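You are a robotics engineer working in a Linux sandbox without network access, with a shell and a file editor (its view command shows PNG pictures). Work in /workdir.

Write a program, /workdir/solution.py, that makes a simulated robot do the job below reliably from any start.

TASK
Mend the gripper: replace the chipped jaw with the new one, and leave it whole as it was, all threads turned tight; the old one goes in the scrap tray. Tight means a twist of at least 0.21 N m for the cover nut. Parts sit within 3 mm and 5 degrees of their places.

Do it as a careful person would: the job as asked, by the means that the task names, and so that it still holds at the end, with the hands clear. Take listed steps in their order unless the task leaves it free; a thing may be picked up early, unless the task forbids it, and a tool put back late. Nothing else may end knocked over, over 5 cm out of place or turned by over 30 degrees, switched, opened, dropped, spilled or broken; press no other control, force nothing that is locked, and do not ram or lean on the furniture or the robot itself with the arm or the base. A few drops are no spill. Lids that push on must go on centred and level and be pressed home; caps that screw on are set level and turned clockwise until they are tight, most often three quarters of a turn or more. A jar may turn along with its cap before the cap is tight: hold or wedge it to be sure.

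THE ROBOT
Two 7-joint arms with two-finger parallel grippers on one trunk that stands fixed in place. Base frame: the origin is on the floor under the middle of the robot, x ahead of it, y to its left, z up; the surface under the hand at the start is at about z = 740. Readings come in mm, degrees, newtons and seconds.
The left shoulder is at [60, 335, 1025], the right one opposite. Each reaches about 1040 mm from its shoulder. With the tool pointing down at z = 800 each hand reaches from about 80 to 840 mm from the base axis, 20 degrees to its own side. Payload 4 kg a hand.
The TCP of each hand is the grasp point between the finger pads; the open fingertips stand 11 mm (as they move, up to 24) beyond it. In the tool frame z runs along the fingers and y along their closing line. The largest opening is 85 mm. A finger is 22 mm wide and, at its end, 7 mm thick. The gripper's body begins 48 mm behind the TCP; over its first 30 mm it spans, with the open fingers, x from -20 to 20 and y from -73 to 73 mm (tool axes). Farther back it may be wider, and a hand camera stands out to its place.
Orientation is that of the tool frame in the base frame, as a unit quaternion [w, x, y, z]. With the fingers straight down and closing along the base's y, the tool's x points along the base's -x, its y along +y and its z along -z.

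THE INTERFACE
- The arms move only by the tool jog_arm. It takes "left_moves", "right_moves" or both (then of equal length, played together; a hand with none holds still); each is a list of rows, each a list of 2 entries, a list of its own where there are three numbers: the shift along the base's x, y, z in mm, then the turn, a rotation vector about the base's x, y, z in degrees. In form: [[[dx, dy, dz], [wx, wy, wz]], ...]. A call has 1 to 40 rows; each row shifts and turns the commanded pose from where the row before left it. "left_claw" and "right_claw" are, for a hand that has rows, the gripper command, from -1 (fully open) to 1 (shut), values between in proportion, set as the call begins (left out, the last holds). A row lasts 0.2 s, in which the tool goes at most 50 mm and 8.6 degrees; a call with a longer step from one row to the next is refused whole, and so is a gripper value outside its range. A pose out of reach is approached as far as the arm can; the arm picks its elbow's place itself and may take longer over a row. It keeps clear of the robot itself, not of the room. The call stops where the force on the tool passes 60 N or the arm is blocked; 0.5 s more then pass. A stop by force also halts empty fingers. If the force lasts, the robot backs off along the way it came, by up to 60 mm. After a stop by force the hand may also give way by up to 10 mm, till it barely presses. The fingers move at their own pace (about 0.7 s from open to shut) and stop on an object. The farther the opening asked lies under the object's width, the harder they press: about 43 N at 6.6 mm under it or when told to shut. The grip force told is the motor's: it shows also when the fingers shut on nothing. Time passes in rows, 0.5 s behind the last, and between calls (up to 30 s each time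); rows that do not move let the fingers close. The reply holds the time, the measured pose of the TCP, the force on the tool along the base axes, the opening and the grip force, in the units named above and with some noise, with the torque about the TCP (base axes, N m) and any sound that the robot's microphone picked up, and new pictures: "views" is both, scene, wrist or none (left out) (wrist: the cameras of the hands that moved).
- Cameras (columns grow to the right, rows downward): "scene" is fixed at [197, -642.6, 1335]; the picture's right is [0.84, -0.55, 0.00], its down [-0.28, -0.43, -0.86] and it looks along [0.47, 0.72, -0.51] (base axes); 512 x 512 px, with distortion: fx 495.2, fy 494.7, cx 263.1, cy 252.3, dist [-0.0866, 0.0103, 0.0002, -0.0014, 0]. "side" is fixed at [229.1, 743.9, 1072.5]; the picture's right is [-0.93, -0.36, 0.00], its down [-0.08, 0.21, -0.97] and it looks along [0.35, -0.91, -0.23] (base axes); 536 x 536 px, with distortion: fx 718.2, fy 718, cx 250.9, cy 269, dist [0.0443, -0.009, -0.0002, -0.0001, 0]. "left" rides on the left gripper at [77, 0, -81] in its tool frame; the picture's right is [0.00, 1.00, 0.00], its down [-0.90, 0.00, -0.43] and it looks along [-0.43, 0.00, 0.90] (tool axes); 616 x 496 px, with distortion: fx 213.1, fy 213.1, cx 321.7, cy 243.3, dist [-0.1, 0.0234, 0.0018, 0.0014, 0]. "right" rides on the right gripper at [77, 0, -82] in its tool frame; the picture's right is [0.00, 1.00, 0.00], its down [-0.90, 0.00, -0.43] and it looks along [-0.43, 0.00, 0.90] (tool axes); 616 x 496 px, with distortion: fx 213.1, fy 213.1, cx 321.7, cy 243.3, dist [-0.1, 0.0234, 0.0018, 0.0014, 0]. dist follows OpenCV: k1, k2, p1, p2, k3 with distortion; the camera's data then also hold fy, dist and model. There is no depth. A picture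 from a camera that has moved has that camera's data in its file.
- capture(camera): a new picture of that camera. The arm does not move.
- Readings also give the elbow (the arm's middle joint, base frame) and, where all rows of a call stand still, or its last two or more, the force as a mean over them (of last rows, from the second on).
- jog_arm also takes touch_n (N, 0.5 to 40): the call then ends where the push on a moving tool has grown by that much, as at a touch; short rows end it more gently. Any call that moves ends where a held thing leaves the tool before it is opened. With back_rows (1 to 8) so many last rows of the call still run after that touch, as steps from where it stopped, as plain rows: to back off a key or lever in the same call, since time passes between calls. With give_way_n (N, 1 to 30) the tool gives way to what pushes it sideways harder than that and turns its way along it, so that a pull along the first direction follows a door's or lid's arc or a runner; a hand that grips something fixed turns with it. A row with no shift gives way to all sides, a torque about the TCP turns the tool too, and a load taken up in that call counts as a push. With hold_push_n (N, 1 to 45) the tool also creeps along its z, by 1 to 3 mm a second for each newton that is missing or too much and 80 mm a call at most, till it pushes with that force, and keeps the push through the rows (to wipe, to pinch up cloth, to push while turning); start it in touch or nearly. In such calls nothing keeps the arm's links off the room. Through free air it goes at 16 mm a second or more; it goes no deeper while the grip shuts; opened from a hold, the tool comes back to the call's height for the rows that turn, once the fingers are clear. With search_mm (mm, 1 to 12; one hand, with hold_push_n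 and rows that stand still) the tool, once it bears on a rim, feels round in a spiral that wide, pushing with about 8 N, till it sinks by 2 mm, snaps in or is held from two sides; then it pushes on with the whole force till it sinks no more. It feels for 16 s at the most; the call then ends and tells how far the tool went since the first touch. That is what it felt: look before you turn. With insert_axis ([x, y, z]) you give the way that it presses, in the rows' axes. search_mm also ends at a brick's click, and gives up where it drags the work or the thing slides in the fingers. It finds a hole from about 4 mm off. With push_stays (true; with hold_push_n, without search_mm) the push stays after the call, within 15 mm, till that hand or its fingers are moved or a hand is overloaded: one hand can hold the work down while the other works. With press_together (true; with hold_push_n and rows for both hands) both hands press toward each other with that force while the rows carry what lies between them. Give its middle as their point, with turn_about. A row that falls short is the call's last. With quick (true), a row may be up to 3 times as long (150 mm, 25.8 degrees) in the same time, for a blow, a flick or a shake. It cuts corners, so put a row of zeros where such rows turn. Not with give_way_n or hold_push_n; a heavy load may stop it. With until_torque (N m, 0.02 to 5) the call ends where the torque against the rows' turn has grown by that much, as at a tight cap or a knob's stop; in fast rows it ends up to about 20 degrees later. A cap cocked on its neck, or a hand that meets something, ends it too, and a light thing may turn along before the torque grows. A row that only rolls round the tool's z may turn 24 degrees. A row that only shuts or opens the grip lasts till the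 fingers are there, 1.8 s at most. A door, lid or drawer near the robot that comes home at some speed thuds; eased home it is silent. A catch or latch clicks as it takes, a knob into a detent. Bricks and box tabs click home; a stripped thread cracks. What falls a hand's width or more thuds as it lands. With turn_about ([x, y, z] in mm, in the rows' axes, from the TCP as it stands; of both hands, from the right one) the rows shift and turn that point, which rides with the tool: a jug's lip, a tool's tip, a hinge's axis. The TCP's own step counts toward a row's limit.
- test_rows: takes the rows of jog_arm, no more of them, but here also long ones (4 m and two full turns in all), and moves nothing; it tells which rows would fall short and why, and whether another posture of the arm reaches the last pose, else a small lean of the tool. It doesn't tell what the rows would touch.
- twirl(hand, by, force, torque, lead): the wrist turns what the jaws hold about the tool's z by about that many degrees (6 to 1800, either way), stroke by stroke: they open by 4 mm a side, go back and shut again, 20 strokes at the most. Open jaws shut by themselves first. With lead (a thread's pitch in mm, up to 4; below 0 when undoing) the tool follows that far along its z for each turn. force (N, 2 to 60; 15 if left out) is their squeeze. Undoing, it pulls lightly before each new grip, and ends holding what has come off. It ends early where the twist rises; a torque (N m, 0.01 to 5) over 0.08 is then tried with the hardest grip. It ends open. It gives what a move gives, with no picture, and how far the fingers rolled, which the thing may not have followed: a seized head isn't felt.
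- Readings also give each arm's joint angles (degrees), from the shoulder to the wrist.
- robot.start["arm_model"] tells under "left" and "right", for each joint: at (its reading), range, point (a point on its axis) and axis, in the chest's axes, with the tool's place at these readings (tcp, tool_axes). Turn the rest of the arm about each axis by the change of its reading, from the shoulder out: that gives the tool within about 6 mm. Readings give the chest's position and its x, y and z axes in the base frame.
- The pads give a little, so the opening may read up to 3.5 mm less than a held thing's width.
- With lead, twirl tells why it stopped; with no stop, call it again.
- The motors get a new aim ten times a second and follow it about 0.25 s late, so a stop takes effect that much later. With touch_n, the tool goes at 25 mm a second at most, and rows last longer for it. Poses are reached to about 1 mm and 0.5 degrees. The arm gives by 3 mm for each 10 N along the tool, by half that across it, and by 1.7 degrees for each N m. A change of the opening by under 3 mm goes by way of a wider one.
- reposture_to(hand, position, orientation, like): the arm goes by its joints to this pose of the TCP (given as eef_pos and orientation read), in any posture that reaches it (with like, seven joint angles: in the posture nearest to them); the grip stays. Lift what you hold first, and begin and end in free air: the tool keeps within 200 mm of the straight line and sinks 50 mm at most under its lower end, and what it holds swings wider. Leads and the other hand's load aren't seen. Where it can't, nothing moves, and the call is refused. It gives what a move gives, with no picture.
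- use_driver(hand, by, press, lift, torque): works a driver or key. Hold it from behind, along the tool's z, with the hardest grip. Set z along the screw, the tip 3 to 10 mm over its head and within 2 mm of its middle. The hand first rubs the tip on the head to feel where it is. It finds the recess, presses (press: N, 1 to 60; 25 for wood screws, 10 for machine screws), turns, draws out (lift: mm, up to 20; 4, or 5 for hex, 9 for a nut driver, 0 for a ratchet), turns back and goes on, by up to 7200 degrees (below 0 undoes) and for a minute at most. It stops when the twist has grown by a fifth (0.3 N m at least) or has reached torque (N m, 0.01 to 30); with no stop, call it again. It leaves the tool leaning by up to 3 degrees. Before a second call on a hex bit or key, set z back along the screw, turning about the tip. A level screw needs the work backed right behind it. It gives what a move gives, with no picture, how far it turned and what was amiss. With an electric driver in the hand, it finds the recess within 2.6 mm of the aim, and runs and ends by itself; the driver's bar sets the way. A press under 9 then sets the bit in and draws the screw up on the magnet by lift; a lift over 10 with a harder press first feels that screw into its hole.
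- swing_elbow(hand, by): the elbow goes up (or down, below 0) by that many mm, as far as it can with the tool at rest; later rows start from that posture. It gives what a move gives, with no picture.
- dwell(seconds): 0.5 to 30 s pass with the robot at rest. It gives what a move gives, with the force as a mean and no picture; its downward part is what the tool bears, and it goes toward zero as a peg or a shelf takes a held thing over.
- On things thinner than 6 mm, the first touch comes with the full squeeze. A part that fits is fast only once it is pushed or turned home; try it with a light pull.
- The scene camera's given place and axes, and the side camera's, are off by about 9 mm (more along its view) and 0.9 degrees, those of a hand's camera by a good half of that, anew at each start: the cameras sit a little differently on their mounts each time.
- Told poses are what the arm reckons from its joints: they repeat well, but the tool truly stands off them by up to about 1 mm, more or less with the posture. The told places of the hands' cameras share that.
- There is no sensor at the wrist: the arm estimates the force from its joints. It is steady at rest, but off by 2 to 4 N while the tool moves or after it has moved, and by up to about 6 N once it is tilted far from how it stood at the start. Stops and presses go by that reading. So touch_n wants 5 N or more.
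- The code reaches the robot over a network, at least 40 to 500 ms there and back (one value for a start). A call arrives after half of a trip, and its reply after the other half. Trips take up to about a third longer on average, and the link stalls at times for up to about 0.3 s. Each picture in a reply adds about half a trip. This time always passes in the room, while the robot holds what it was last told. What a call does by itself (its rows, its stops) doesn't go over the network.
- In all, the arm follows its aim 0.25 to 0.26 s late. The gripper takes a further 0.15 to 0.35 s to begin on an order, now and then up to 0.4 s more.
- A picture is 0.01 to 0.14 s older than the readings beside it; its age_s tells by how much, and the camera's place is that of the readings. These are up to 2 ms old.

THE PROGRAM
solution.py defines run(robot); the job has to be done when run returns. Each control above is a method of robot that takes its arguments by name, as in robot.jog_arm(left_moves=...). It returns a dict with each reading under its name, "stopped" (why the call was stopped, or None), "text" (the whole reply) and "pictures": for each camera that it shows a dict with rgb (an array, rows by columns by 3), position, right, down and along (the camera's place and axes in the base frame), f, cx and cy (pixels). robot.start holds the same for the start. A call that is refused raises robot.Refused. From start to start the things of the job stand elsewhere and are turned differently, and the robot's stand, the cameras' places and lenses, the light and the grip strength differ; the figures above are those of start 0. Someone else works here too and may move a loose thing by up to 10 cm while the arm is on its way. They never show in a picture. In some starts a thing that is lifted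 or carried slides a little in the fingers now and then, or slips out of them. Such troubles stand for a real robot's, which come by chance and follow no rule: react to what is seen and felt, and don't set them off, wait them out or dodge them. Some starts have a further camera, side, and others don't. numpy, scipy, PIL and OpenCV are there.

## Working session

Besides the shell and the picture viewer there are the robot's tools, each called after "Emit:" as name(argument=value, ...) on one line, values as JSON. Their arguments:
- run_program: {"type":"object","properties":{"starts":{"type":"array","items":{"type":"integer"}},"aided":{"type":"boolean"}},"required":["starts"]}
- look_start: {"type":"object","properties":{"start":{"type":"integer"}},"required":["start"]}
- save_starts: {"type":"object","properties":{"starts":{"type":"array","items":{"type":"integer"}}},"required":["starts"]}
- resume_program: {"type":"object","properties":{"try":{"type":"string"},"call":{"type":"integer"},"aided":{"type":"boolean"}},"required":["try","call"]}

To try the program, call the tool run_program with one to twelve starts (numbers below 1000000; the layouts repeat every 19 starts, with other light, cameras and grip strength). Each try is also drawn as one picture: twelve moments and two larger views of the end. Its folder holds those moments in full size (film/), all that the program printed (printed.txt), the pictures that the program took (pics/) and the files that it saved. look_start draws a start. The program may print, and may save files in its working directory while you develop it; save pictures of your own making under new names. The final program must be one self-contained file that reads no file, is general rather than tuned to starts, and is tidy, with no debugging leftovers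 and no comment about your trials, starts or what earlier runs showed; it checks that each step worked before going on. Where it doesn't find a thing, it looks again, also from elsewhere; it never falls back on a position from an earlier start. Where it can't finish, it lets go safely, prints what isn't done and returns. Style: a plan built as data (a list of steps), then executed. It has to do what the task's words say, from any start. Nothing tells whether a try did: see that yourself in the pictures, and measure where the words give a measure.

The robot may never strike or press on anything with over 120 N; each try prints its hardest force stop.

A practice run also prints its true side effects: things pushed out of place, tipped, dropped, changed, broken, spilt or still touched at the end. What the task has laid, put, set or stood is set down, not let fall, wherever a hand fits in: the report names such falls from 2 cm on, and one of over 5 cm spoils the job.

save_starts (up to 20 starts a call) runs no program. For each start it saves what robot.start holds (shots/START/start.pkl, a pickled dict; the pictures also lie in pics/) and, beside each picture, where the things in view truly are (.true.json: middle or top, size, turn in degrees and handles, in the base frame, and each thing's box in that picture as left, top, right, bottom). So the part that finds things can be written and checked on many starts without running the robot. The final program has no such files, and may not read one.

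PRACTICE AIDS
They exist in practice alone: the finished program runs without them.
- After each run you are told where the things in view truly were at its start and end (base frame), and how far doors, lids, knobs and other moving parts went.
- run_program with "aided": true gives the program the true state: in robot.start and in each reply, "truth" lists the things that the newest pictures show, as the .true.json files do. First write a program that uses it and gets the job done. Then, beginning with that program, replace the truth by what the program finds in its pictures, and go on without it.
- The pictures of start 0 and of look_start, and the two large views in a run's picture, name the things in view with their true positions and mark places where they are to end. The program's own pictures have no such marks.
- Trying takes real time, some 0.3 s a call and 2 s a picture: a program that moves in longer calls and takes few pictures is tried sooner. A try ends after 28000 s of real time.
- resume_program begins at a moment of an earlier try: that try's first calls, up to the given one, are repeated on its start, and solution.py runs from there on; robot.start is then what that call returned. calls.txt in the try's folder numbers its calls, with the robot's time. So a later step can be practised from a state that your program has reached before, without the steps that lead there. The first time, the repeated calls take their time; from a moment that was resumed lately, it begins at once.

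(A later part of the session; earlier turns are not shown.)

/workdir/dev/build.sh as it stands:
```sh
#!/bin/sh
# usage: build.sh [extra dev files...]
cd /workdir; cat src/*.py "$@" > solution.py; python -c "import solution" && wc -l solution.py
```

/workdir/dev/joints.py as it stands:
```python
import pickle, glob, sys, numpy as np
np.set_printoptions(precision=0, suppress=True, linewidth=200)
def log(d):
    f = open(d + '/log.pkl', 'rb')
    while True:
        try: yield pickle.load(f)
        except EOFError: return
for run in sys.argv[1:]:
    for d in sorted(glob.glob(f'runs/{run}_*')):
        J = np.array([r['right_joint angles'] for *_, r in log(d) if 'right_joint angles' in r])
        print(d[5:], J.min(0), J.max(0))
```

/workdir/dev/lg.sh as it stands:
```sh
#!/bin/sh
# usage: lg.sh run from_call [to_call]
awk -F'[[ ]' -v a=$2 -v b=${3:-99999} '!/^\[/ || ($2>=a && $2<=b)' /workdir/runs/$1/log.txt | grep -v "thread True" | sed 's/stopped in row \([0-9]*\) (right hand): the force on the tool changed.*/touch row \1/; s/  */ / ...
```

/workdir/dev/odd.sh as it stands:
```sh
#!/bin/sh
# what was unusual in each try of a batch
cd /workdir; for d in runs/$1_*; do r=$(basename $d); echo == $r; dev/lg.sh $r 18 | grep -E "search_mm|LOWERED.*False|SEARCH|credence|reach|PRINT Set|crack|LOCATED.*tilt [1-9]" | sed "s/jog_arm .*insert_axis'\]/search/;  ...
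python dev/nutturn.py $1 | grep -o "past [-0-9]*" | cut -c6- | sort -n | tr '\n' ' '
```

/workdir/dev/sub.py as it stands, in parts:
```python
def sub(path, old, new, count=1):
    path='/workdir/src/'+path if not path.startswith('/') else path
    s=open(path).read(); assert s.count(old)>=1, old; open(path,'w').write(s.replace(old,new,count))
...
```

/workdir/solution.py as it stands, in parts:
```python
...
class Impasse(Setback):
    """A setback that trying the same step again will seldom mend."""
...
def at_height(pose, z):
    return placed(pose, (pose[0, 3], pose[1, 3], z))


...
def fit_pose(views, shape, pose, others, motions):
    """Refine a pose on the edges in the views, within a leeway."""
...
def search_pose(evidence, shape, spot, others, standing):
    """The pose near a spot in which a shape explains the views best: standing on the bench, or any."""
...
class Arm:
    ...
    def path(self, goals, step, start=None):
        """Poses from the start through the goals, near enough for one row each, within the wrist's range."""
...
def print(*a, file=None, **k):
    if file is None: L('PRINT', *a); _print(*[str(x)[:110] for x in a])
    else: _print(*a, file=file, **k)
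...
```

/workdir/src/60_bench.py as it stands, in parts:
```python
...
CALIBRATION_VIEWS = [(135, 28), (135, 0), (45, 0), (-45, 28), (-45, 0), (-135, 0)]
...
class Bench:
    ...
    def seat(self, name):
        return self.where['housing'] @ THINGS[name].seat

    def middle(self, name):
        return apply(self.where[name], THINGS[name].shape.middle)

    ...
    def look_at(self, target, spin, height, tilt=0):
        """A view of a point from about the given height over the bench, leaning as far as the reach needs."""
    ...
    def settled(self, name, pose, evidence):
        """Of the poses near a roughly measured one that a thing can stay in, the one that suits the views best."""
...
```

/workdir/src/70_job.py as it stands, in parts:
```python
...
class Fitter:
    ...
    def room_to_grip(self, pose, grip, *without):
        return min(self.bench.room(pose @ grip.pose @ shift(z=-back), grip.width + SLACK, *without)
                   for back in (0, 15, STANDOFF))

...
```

Emit:
run_program(starts=[49,64,90,52,53,54,55,56,63,71,83,87], aided=true)

```text
start 49: the program ran to its end; ended at 1327 s after 518 calls; force stops 0; side effects: none; picture: runs/021_start49/film.png
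truly, at the start (base frame, mm): gripper jaw middle [640.0, -165.0, 829.0], turned 90.0 degrees; new jaw middle [577.0, -412.0, 777.0], turned 138.0 degrees; gripper cover middle [640.0, -200.0, 824.0], turned -90.0 degrees; cover nut middle [596.0, -200.0, 830.0], turned -90.0 degrees; cover nut middle [684.0, -200.0, 830.0], turned -90.0 degrees; chipped jaw middle [640.0, -235.0, 829.0], turned -90.0 degrees; scrap top [660.0, 100.0, 744.0], turned -90.0 degrees; scrap tray middle [660.0, 100.0, 757.0], turned -90.0 degrees
truly, at the end (base frame, mm): gripper jaw middle [640.0, -165.0, 829.0], turned 90.0 degrees; new jaw middle [640.0, -234.0, 829.0], turned -90.0 degrees; drive wedge middle [640.0, -200.0, 802.0], turned -90.0 degrees; gripper cover middle [639.0, -200.0, 824.0], turned -90.0 degrees; cover nut middle [596.0, -200.0, 830.0], turned -99.0 degrees; cover nut middle [684.0, -200.0, 830.0], turned -113.0 degrees; chipped jaw middle [659.0, 98.0, 781.0], turned -151.0 degrees; scrap top [660.0, 100.0, 744.0], turned -90.0 degrees
The gripper is mended.

start 64: the program ran to its end; ended at 1508 s after 569 calls; force stops 0; side effects: none; picture: runs/021_start64/film.png
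truly, at the start (base frame, mm): gripper jaw middle [590.0, -165.0, 829.0], turned 90.0 degrees; new jaw middle [378.0, -314.0, 777.0], turned 108.0 degrees; drive wedge middle [590.0, -200.0, 802.0], turned -90.0 degrees; gripper cover middle [590.0, -200.0, 824.0], turned -90.0 degrees; cover nut middle [546.0, -200.0, 830.0], turned -90.0 degrees; cover nut middle [634.0, -200.0, 830.0], turned -90.0 degrees; chipped jaw middle [590.0, -235.0, 829.0], turned -90.0 degrees; scrap top [610.0, 100.0, 744.0], turned -90.0 degrees; scrap tray middle [610.0, 100.0, 757.0], turned -90.0 degrees
truly, at the end (base frame, mm): gripper jaw middle [590.0, -165.0, 829.0], turned 90.0 degrees; new jaw middle [590.0, -235.0, 829.0], turned -90.0 degrees; drive wedge middle [590.0, -200.0, 802.0], turned -90.0 degrees; gripper cover middle [590.0, -199.0, 824.0], turned -90.0 degrees; cover nut middle [546.0, -200.0, 830.0], turned -80.0 degrees; cover nut middle [634.0, -200.0, 830.0], turned 43.0 degrees; chipped jaw middle [601.0, 104.0, 781.0], turned -119.0 degrees; scrap top [610.0, 100.0, 744.0], turned -90.0 degrees
Setback: the arm stopped on its way (stopped in row 18 (right hand): the held thing left the tool; the command
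Setback: the arm stopped on its way (stopped in row 21 (right hand): the held thing left the tool; the command
The gripper is mended.

start 90: the program ran to its end; ended at 1278 s after 501 calls; force stops 0; side effects: none; picture: runs/021_start90/film.png
truly, at the start (base frame, mm): gripper jaw middle [590.0, -165.0, 829.0], turned 90.0 degrees; new jaw middle [626.0, -405.0, 777.0], turned -29.0 degrees; drive wedge middle [590.0, -200.0, 802.0], turned -90.0 degrees; gripper cover middle [590.0, -200.0, 824.0], turned -90.0 degrees; cover nut middle [546.0, -200.0, 830.0], turned -90.0 degrees; cover nut middle [634.0, -200.0, 830.0], turned -90.0 degrees; chipped jaw middle [590.0, -235.0, 829.0], turned -90.0 degrees; scrap top [610.0, 100.0, 744.0], turned -90.0 degrees; scrap tray middle [610.0, 100.0, 757.0], turned -90.0 degrees
truly, at the end (base frame, mm): gripper jaw middle [590.0, -165.0, 829.0], turned 90.0 degrees; new jaw middle [590.0, -235.0, 829.0], turned -90.0 degrees; drive wedge middle [590.0, -200.0, 802.0], turned -90.0 degrees; gripper cover middle [589.0, -200.0, 824.0], turned -90.0 degrees; cover nut middle [546.0, -200.0, 830.0], turned -102.0 degrees; cover nut middle [634.0, -200.0, 830.0], turned -119.0 degrees; chipped jaw middle [596.0, 98.0, 781.0], turned -89.0 degrees; scrap top [610.0, 100.0, 744.0], turned -90.0 degrees
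The gripper is mended.

start 52: the program ran to its end; ended at 1271 s after 498 calls; force stops 0; side effects: none; picture: runs/021_start52/film.png
truly, at the start (base frame, mm): gripper jaw middle [590.0, -165.0, 829.0], turned 90.0 degrees; new jaw middle [626.0, -405.0, 777.0], turned -29.0 degrees; drive wedge middle [590.0, -200.0, 802.0], turned -90.0 degrees; gripper cover middle [590.0, -200.0, 824.0], turned -90.0 degrees; cover nut middle [546.0, -200.0, 830.0], turned -90.0 degrees; cover nut middle [634.0, -200.0, 830.0], turned -90.0 degrees; chipped jaw middle [590.0, -235.0, 829.0], turned -90.0 degrees; scrap top [610.0, 100.0, 744.0], turned -90.0 degrees; scrap tray middle [610.0, 100.0, 757.0], turned -90.0 degrees
truly, at the end (base frame, mm): gripper jaw middle [590.0, -165.0, 829.0], turned 90.0 degrees; new jaw middle [590.0, -235.0, 829.0], turned -90.0 degrees; drive wedge middle [590.0, -200.0, 802.0], turned -90.0 degrees; gripper cover middle [591.0, -200.0, 824.0], turned -90.0 degrees; cover nut middle [546.0, -200.0, 830.0], turned -84.0 degrees; cover nut middle [634.0, -200.0, 830.0], turned -112.0 degrees; chipped jaw middle [601.0, 101.0, 781.0], turned -119.0 degrees; scrap top [610.0, 100.0, 744.0], turned -90.0 degrees
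The gripper is mended.

start 53: the program ran to its end; ended at 1192 s after 497 calls; force stops 0; side effects: none; picture: runs/021_start53/film.png
truly, at the start (base frame, mm): gripper jaw middle [640.0, -15.0, 829.0], turned 90.0 degrees; new jaw middle [643.0, -282.0, 777.0], turned -57.0 degrees; gripper cover middle [640.0, -50.0, 824.0], turned -90.0 degrees; cover nut middle [596.0, -50.0, 830.0], turned -90.0 degrees; cover nut middle [684.0, -50.0, 830.0], turned -90.0 degrees; chipped jaw middle [640.0, -85.0, 829.0], turned -90.0 degrees; scrap top [660.0, 250.0, 744.0], turned -90.0 degrees; scrap tray middle [660.0, 250.0, 757.0], turned -90.0 degrees
truly, at the end (base frame, mm): gripper jaw middle [640.0, -15.0, 829.0], turned 90.0 degrees; new jaw middle [640.0, -84.0, 829.0], turned -90.0 degrees; drive wedge middle [640.0, -50.0, 802.0], turned -89.0 degrees; gripper cover middle [639.0, -50.0, 824.0], turned -90.0 degrees; cover nut middle [596.0, -50.0, 830.0], turned -104.0 degrees; cover nut middle [684.0, -50.0, 830.0], turned -94.0 degrees; chipped jaw middle [648.0, 249.0, 781.0], turned -120.0 degrees; scrap top [660.0, 250.0, 744.0], turned -90.0 degrees
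The gripper is mended.

start 54: the program ran to its end; ended at 1171 s after 502 calls; force stops 0; side effects: none; picture: runs/021_start54/film.png
truly, at the start (base frame, mm): gripper jaw middle [590.0, -15.0, 829.0], turned 90.0 degrees; new jaw middle [533.0, -239.0, 777.0], turned -45.0 degrees; gripper cover middle [590.0, -50.0, 824.0], turned -90.0 degrees; cover nut middle [546.0, -50.0, 830.0], turned -90.0 degrees; cover nut middle [634.0, -50.0, 830.0], turned -90.0 degrees; chipped jaw middle [590.0, -85.0, 829.0], turned -90.0 degrees; scrap top [610.0, 250.0, 744.0], turned -90.0 degrees; scrap tray middle [610.0, 250.0, 757.0], turned -90.0 degrees
truly, at the end (base frame, mm): gripper jaw middle [590.0, -15.0, 829.0], turned 90.0 degrees; new jaw middle [590.0, -85.0, 829.0], turned -90.0 degrees; drive wedge middle [590.0, -50.0, 802.0], turned -90.0 degrees; gripper cover middle [590.0, -49.0, 824.0], turned -90.0 degrees; cover nut middle [546.0, -50.0, 830.0], turned -102.0 degrees; cover nut middle [634.0, -50.0, 830.0], turned -102.0 degrees; chipped jaw middle [596.0, 225.0, 781.0], turned -120.0 degrees; scrap top [610.0, 250.0, 744.0], turned -90.0 degrees
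The gripper is mended.

start 55: the program ran to its end; ended at 1461 s after 574 calls; force stops 0; side effects: none; picture: runs/021_start55/film.png
truly, at the start (base frame, mm): gripper jaw middle [590.0, -15.0, 829.0], turned 90.0 degrees; new jaw middle [546.0, 93.0, 777.0], turned 50.0 degrees; gripper cover middle [590.0, -50.0, 824.0], turned -90.0 degrees; cover nut middle [546.0, -50.0, 830.0], turned -90.0 degrees; cover nut middle [634.0, -50.0, 830.0], turned -90.0 degrees; chipped jaw middle [590.0, -85.0, 829.0], turned -90.0 degrees; scrap top [610.0, 250.0, 744.0], turned -90.0 degrees; scrap tray middle [610.0, 250.0, 757.0], turned -90.0 degrees
truly, at the end (base frame, mm): gripper jaw middle [590.0, -15.0, 829.0], turned 90.0 degrees; new jaw middle [590.0, -86.0, 829.0], turned -90.0 degrees; drive wedge middle [590.0, -50.0, 802.0], turned -90.0 degrees; gripper cover middle [589.0, -50.0, 824.0], turned -90.0 degrees; cover nut middle [546.0, -50.0, 830.0], turned -107.0 degrees; cover nut middle [634.0, -50.0, 830.0], turned -146.0 degrees; chipped jaw middle [597.0, 226.0, 781.0], turned -120.0 degrees; scrap top [610.0, 250.0, 744.0], turned -90.0 degrees
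Setback: the second nut slipped out of the fingers.
Setback: the arm stopped on its way (stopped in row 12 (right hand): the held thing left the tool; the command
Setback: the cover slipped out of the fingers.
The gripper is mended.

start 56: the program ran to its end; ended at 1205 s after 497 calls; force stops 0; side effects: none; picture: runs/021_start56/film.png
truly, at the start (base frame, mm): gripper jaw middle [590.0, -65.0, 829.0], turned 90.0 degrees; new jaw middle [426.0, -308.0, 777.0], turned -110.0 degrees; gripper cover middle [590.0, -100.0, 824.0], turned -90.0 degrees; cover nut middle [546.0, -100.0, 830.0], turned -90.0 degrees; cover nut middle [634.0, -100.0, 830.0], turned -90.0 degrees; chipped jaw middle [590.0, -135.0, 829.0], turned -90.0 degrees; scrap top [610.0, 200.0, 744.0], turned -90.0 degrees; scrap tray middle [610.0, 200.0, 757.0], turned -90.0 degrees; leaflet middle [835.0, -57.0, 873.0], turned -92.0 degrees
truly, at the end (base frame, mm): gripper jaw middle [590.0, -65.0, 829.0], turned 90.0 degrees; new jaw middle [590.0, -135.0, 829.0], turned -90.0 degrees; drive wedge middle [590.0, -100.0, 802.0], turned -90.0 degrees; gripper cover middle [589.0, -100.0, 824.0], turned -90.0 degrees; cover nut middle [546.0, -100.0, 830.0], turned -115.0 degrees; cover nut middle [634.0, -100.0, 830.0], turned -103.0 degrees; chipped jaw middle [598.0, 176.0, 781.0], turned -120.0 degrees; scrap top [610.0, 200.0, 744.0], turned -90.0 degrees
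The gripper is mended.

start 63: the program ran to its end; ended at 1184 s after 502 calls; force stops 0; side effects: none; picture: runs/021_start63/film.png
truly, at the start (base frame, mm): gripper jaw middle [640.0, -15.0, 829.0], turned 90.0 degrees; new jaw middle [535.0, -290.0, 777.0], turned 98.0 degrees; gripper cover middle [640.0, -50.0, 824.0], turned -90.0 degrees; cover nut middle [596.0, -50.0, 830.0], turned -90.0 degrees; cover nut middle [684.0, -50.0, 830.0], turned -90.0 degrees; chipped jaw middle [640.0, -85.0, 829.0], turned -90.0 degrees; scrap top [660.0, 250.0, 744.0], turned -90.0 degrees
truly, at the end (base frame, mm): gripper jaw middle [640.0, -15.0, 829.0], turned 90.0 degrees; new jaw middle [640.0, -85.0, 829.0], turned -90.0 degrees; drive wedge middle [640.0, -50.0, 802.0], turned -90.0 degrees; gripper cover middle [640.0, -50.0, 824.0], turned -90.0 degrees; cover nut middle [596.0, -50.0, 830.0], turned -112.0 degrees; cover nut middle [684.0, -50.0, 830.0], turned -112.0 degrees; chipped jaw middle [649.0, 249.0, 781.0], turned -119.0 degrees; scrap top [660.0, 250.0, 744.0], turned -90.0 degrees
The gripper is mended.

start 71: the program ran to its end; ended at 1329 s after 586 calls; force stops 0; side effects: none; picture: runs/021_start71/film.png
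truly, at the start (base frame, mm): gripper jaw middle [590.0, -165.0, 829.0], turned 90.0 degrees; new jaw middle [626.0, -405.0, 777.0], turned -29.0 degrees; gripper cover middle [590.0, -200.0, 824.0], turned -90.0 degrees; cover nut middle [546.0, -200.0, 830.0], turned -90.0 degrees; cover nut middle [634.0, -200.0, 830.0], turned -90.0 degrees; chipped jaw middle [590.0, -235.0, 829.0], turned -90.0 degrees; scrap top [610.0, 100.0, 744.0], turned -90.0 degrees; scrap tray middle [610.0, 100.0, 757.0], turned -90.0 degrees
truly, at the end (base frame, mm): gripper jaw middle [590.0, -165.0, 829.0], turned 90.0 degrees; new jaw middle [590.0, -235.0, 829.0], turned -90.0 degrees; drive wedge middle [590.0, -200.0, 802.0], turned -90.0 degrees; gripper cover middle [589.0, -200.0, 824.0], turned -90.0 degrees; cover nut middle [546.0, -200.0, 830.0], turned -113.0 degrees; cover nut middle [634.0, -200.0, 830.0], turned -113.0 degrees; chipped jaw middle [601.0, 101.0, 781.0], turned -90.0 degrees; scrap top [610.0, 100.0, 744.0], turned -90.0 degrees
Setback: the first nut slipped out of the fingers.
Setback: the arm stopped on its way (stopped in row 7 (right hand): the held thing left the tool; the commande
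Setback: the arm stopped on its way (stopped in row 7 (right hand): the held thing left the tool; the commande
The gripper is mended.

start 83: the program ran to its end; ended at 1141 s after 503 calls; force stops 0; side effects: none; picture: runs/021_start83/film.png
truly, at the start (base frame, mm): gripper jaw middle [590.0, -165.0, 829.0], turned 90.0 degrees; new jaw middle [379.0, -314.0, 777.0], turned 108.0 degrees; gripper cover middle [590.0, -200.0, 824.0], turned -90.0 degrees; cover nut middle [546.0, -200.0, 830.0], turned -90.0 degrees; cover nut middle [634.0, -200.0, 830.0], turned -90.0 degrees; chipped jaw middle [590.0, -235.0, 829.0], turned -90.0 degrees; scrap top [610.0, 100.0, 744.0], turned -90.0 degrees; scrap tray middle [610.0, 100.0, 757.0], turned -90.0 degrees
truly, at the end (base frame, mm): gripper jaw middle [590.0, -165.0, 829.0], turned 90.0 degrees; new jaw middle [590.0, -234.0, 829.0], turned -90.0 degrees; drive wedge middle [590.0, -200.0, 802.0], turned -90.0 degrees; gripper cover middle [591.0, -200.0, 824.0], turned -90.0 degrees; cover nut middle [546.0, -200.0, 830.0], turned -79.0 degrees; cover nut middle [634.0, -200.0, 830.0], turned -111.0 degrees; chipped jaw middle [598.0, 99.0, 781.0], turned -90.0 degrees; scrap top [610.0, 100.0, 744.0], turned -90.0 degrees
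The gripper is mended.

start 87: the program ran to its end; ended at 1344 s after 515 calls; force stops 0; side effects: none; picture: runs/021_start87/film.png
truly, at the start (base frame, mm): gripper jaw middle [640.0, -165.0, 829.0], turned 90.0 degrees; new jaw middle [577.0, -412.0, 777.0], turned 138.0 degrees; gripper cover middle [640.0, -200.0, 824.0], turned -90.0 degrees; cover nut middle [596.0, -200.0, 830.0], turned -90.0 degrees; cover nut middle [684.0, -200.0, 830.0], turned -90.0 degrees; chipped jaw middle [640.0, -235.0, 829.0], turned -90.0 degrees; scrap top [660.0, 100.0, 744.0], turned -90.0 degrees; scrap tray middle [660.0, 100.0, 757.0], turned -90.0 degrees
truly, at the end (base frame, mm): gripper jaw middle [640.0, -165.0, 829.0], turned 90.0 degrees; new jaw middle [640.0, -235.0, 829.0], turned -89.0 degrees; drive wedge middle [640.0, -200.0, 802.0], turned -90.0 degrees; gripper cover middle [639.0, -200.0, 824.0], turned -90.0 degrees; cover nut middle [596.0, -200.0, 830.0], turned -110.0 degrees; cover nut middle [684.0, -200.0, 830.0], turned -109.0 degrees; chipped jaw middle [660.0, 99.0, 781.0], turned -150.0 degrees; scrap top [660.0, 100.0, 744.0], turned -90.0 degrees
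The gripper is mended.
```

```bash
cd /workdir && cp -r src dev/src_021 && dev/odd.sh 021 12; echo; cat dev/nutturn.py; python dev/joints.py 021 | grep -E "49|64|90"
```

```text
== 021_start49
[20] credence 0.20 [1, 2, 3] [ 893. -100.6 740. ] h173.0 l0.0
[20] credence 0.35 [1, 2, 3] [890.4 -99.8 738.9] h168.1 l0.0
[20] credence 0.00 [1, 2, 3] [ 573.1 -412.1 740. ] h137.0 l0.0
[20] credence 0.06 [1, 2, 3] [ 843.6 -302.5 740.4] h159.5 l0.0
[20] credence 0.04 [1, 2, 3] [863.6 114.4 741. ] h-5.2 l0.0
[20] SEARCH new jaw [ 638.6 -201.3 783.1]
[26] credence 0.05 [10, 11, 12] [ 576.6 -212.3 777.8] h-122.1 l99.8
== 021_start52
== 021_start53
== 021_start54
[19] credence 0.18 [1, 2, 3] [ 872.8 -136.2 741.2] h-11.6 l0.0
== 021_start55
[167] PRINT Setback: the second nut slipped out of the fingers.
[289] PRINT Setback: the arm stopped on its way (the held thing left the tool; the commanded pose is now the measured on
[294] credence 0.00 [58, 59] [589.9 -83.2 791.9] h-91.1 l0.0
[294] SEARCH new jaw [553.1 46.9 920.5]
[306] LOCATED new jaw [814.4 87.7 752.2] h75.4 l91.9 ERR [-0.4 -0.8 -0. ] yaw 0.4 tilt 92
[379] PRINT Setback: the cover slipped out of the fingers.
== 021_start56
[19] credence 0.16 [1, 2, 3] [ 876.4 -144.4 739.4] h11.2 l0.0
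== 021_start63
== 021_start64
[172] PRINT Setback: the arm stopped on its way (the held thing left the tool; the commanded pose is now the measured on
[177] credence 0.00 [21, 22] [ 632.7 -200.9 820.6] h-90.0 l0.0
[177] SEARCH second nut [ 623.6 -263.3 884.4]
[189] LOCATED second nut [ 608.3 -479.3 748.3] h-178.6 l59.1 ERR [0.7 0.4 0.4] yaw -31.6 tilt 58
[198] PRINT Setback: the arm stopped on its way (the held thing left the tool; the commanded pose is now the measured on
[203] credence 0.26 [31, 32] [ 666. -437.3 748.3] h-117.8 l59.1
[203] SEARCH second nut [ 610.9 -461. 772. ]
[215] LOCATED second nut [ 677.7 -427.7 760.6] h90.0 l180.0 ERR [0.7 0.3 0.6] yaw 154.0 tilt 180
[234] LOCATED second nut [ 629.3 -410.1 755.5] h-112.1 l90.0 ERR [0.1 0.7 1.5] yaw -83.1 tilt 90
== 021_start71
[91] PRINT Setback: the first nut slipped out of the fingers.
[422] PRINT Setback: the arm stopped on its way (the held thing left the tool; the commanded pose is now the measured on
[427] credence 0.00 [84, 85] [ 517.9 -211.8 843.9] h-58.5 l90.0
[427] SEARCH first nut [ 471.7 -140.6 806.8]
[439] LOCATED first nut [464.7 -72.7 759.9] h89.7 l180.0 ERR [-0.3 -0.7 -0.1] yaw 39.7 tilt 180
[458] LOCATED first nut [ 454. -131.5 754.9] h-85.7 l90.0 ERR [ 0.3 -0.5 0.9] yaw -83.7 tilt 90
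[484] PRINT Setback: the arm stopped on its way (the held thing left the tool; the commanded pose is now the measured on
[489] LOCATED first nut [ 428. -147.6 747.6] h110.1 l59.1 ERR [ 0. -0.6 -0.2] yaw 147.1 tilt 58
== 021_start83
== 021_start87
[19] credence 0.00 [1, 2, 3] [ 576.6 -410.4 739.4] h137.9 l0.0
[19] credence 0.00 [1, 2, 3] [ 835.6 -293. 741.6] h-32.0 l0.0
[19] credence 0.06 [1, 2, 3] [ 863.3 -535.8 738.8] h154.5 l0.0
[19] SEARCH new jaw [ 638.6 -198.8 783.5]
[25] credence 0.00 [10, 11, 12] [ 590.7 -228. 760.4] h122.1 l91.9
[315] search [638.2, -198.6, 838.4] F [3.2, 1.7, 0.1] w 14.1 | it sank and bears again, or is held from two sides; the c
== 021_start90
31 32 33 34 36 36 36 36 36 36 37 37 37 37 37 38 38 39 39 39 40 40 40 41 
import sys; sys.path.insert(0,'/workdir/dev')
from holds import *
for d in sorted(glob.glob(f'/workdir/runs/{sys.argv[1]}_*')):
    run=os.path.basename(d); N=notes(run); L=log(run)
    for a,b in zip([n for n in N if n['kind']!='realign'],[n for n in N if n['kind']!='realign'][1:]):
        tw=[x for x in L[a['n']:b['n']] if x[2]=='twirl']
        if a['kind']=='hold' and tw:
            y=[min(tru(n['views'][-1]['truth'],'cover nut'),key=lambda o:np.linalg.norm(n['pose'][:3,3]-o['centre']))['yaw'] for n in (a,b)]
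            rolls=0; prev=None
            for i in range(a['n'],tw[0][0]):
                k,r=L[i][3],L[i][4]
                if 'until_torque' in k: rolls+=(heading(toolpose(L[i-1][4]))-heading(toolpose(r))+20)%360-20
            print(run,a['name'],y,'past',round(wrapped(y[0]-y[1])),'own',round(rolls-2160),'twirl',[round(wrapped(heading(toolpose(L[x[0]-1][4]))-heading(toolpose(x[4]))-90)+90) for x in tw],'grip',L[tw[0][0]-3][4]['right_grip_force'],[x[4].get('heard') for x in tw])
021_start49 [ -41.  -38.  -79.   26.  -53.   18. -116.] [116.  68.  76. 118.  57.  95. 140.]
021_start53 [ -21.    6.  -64.   23.  -56.   23. -123.] [ 55.  70.  68. 107.  55.  97. 148.]
021_start54 [ -24.    6.  -66.   29.  -64.   19. -119.] [ 64.  68.  81. 120.  54.  87. 140.]
021_start56 [ -55.   12.  -73.   21.  -60.   16. -121.] [ 61.  68.  77. 121.  58.  90. 148.]
021_start64 [ -56.  -40.  -77.   21.  -58.  -29. -135.] [122.  91.  79. 130.  60. 106. 136.]
021_start90 [ -36.  -26.  -77.   25.  -54.   19. -114.] [123.  69.  78. 126.  56.  96. 135.]
```

View /workdir/runs/021_start64/film.png

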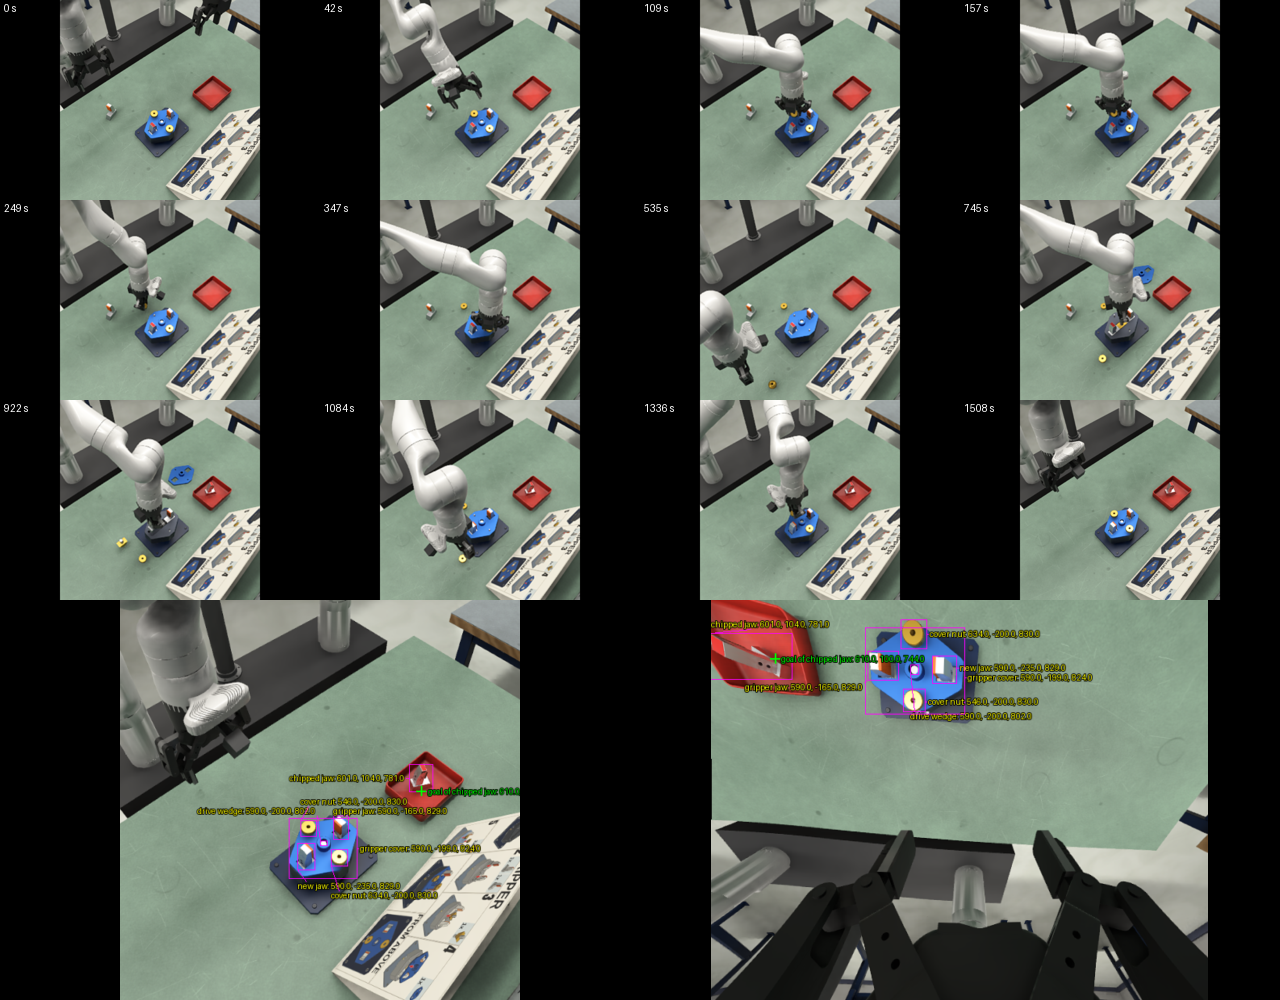

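```bash
cd /workdir && dev/build.sh && awk 'length > 120 {print FILENAME": "FNR": "$0}' src/*.py; python -m pyflakes solution.py 2>&1 | head; python - <<'E'
import ast, re, collections
src = open('solution.py').read(); tree = ast.parse(src)
names = [n.name for n in ast.walk(tree) if isinstance(n, (ast.FunctionDef, ast.ClassDef))]
for n in tree.body:
    if isinstance(n, ast.Assign):
        names += [x.id for t in n.targets for x in ast.walk(t) if isinstance(x, ast.Name)]
names += [n.attr for n in ast.walk(tree) if isinstance(n, ast.Attribute) and isinstance(n.ctx, ast.Store)]
loads = collections.Counter([n.id for n in ast.walk(tree) if isinstance(n, ast.Name) and isinstance(n.ctx, ast.Load)] + [n.attr for n in ast.walk(tree) if isinstance(n, ast.Attribute) and isinstance(n.ctx, ast.Load)])
print('unused:', sorted({n for n in names if not loads[n]}))
for f in ast.walk(tree):
    if isinstance(f, ast.FunctionDef):
        used = {n.id for n in ast.walk(f) if isinstance(n, ast.Name) and isinstance(n.ctx, ast.Load)}
        stored = {n.id for n in ast.walk(f) if isinstance(n, ast.Name) and isinstance(n.ctx, ast.Store)} | {a.arg for a in f.args.args}
        if stored - used - {'_'}: print(f.name, stored - used - {'_'})
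E
grep -n "#" solution.py | cut -c1-170; grep -n -E "truth|open\(|pickle|print\(" solution.py
```

```text
1641 solution.py
src/60_bench.py: 90:         close = [view for spin, tilt in CALIBRATION_VIEWS for view in self.look_at(self.middle('cover'), spin, 168, tilt)]
src/60_bench.py: 125:             choices.append((fit_pose(views, shape, at_height(flat, seat[2, 3]) if seated else flat, others, sliding), 0.9))
src/60_bench.py: 173:                 pose = self.settled(name, search_pose(close, thing.shape, spot, others, standing=not thing.grips), close)
src/70_job.py: 123:             pairs = (pair for pair in itertools.islice(pairs, 600) if self.room_to_grip(pair[1].pose, pair[0], name) > 0.3)
python3.13: No module named pyflakes
unused: ['__init__']
31:# ---------------------------------------------------------------- poses
107:# ---------------------------------------------------------------- shapes
258:# The gripper's frame lies on the bench under its middle, with x toward the chipped jaw.
259:# Each part's frame lies at the middle of its underside; a jaw's pad faces its -x.
312:# The rest of the hand: wrist, connector, wrist sensor and camera.
370:# Each thing's shape, the paints that give it away, how wide a patch of them is and how well its edges show;
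371:# for a part also its seat in the gripper, the turns that leave it the same and the ways to hold it.
407:# ---------------------------------------------------------------- pictures
409:# A pixel has the tint of the nearest of these colours, once the picture is balanced on the bench.
423:# In per cent, the tints that each paint shows. Steel mirrors what is round it, or the lights.
624:# ---------------------------------------------------------------- finding things
841:# ---------------------------------------------------------------- the arm
986:# ---------------------------------------------------------------- knowing the bench
1202:                # Neither thing should have to be carried over the other on its way to the gripper.
1207:# ---------------------------------------------------------------- handling the parts
1210:SLACK = 8               # how much wider than a part the fingers open
1211:STANDOFF = 42           # from how far back the hand closes in on a part
1213:STROKE = 230            # how far the wrist turns a nut in one go
1215:# N m. A nut is tight from 0.21 on; a little less is asked at each try, as weak fingers may slip first.
1229:    # ------------------------------------------------ choosing a way
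1336:    # ------------------------------------------------ picking and placing
1479:            # It fell somewhere between where it was last felt and where it was missed.
1483:    # ------------------------------------------------ the nuts
1531:        # Starting from here, the opening fingers stay clear of the cover's boss.
1540:    # ------------------------------------------------ the steps: each tells whether it finds its work done
1603:# ---------------------------------------------------------------- the plan
1605:PATIENCE = 16           # how often a step is tried
1606:FALLBACKS = 2           # how often the work may go back to an earlier step, where a step fails
1597:                print(f'Setback: {trouble}.')
1639:            print('Not done:', '; '.join(step.title for step in steps[:-1] or steps))
1641:    print('The gripper is mended.')
```

```bash
cd /workdir && python - <<'E'
import sys; sys.path.insert(0, 'dev')
from sub import sub
sub('60_bench.py', """        close = [view for spin, tilt in CALIBRATION_VIEWS for view in self.look_at(self.middle('cover'), spin, 168, tilt)]
""", """        cover = self.middle('cover')
        close = [view for spin, tilt in CALIBRATION_VIEWS for view in self.look_at(cover, spin, 168, tilt)]
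        if not close:
            raise Impasse('the gripper is out of reach')
""")
sub('60_bench.py', """            choices.append((fit_pose(views, shape, at_height(flat, seat[2, 3]) if seated else flat, others, sliding), 0.9))
""", """            on_top = at_height(flat, seat[2, 3]) if seated else flat
            choices.append((fit_pose(views, shape, on_top, others, sliding), 0.9))
""")
sub('60_bench.py', """                pose = self.settled(name, search_pose(close, thing.shape, spot, others, standing=not thing.grips), close)
""", """                pose = search_pose(close, thing.shape, spot, others, standing=not thing.grips)
                pose = self.settled(name, pose, close)
""")
sub('70_job.py', """            pairs = (pair for pair in itertools.islice(pairs, 600) if self.room_to_grip(pair[1].pose, pair[0], name) > 0.3)
""", """            pairs = ((grip, goal) for grip, goal in itertools.islice(pairs, 600)
                     if self.room_to_grip(goal.pose, grip, name) > 0.3)
""")
sub('20_parts.py', "# The gripper's frame lies", "# ---------------------------------------------------------------- the things of the job\n\n# The gripper's frame lies")
E
dev/build.sh; awk 'length > 120' solution.py | wc -l; cp solution.py dev/final_v1.py
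```

```text
1649 solution.py
0
```

```bash
cd /workdir && cmp solution.py dev/final_v1.py && echo same && grep -c -E "truth|pickle|open\(" solution.py; tail -16 solution.py; ls runs | tail -3
```

```text
same
0
    Step('take the hand away', Fitter.withdraw),
]


def run(robot):
    fitter, steps, fallbacks = Fitter(robot), PLAN, FALLBACKS
    while steps:
        if fitter.carry_out(steps[0]):
            steps = steps[1:]
        elif steps[0].fall_back and fallbacks:
            steps, fallbacks = PLAN[PLAN.index(steps[0].fall_back):], fallbacks - 1
        else:
            fitter.carry_out(PLAN[-1])
            print('Not done:', '; '.join(step.title for step in steps[:-1] or steps))
            return
    print('The gripper is mended.')
021_start83
021_start87
021_start90
```

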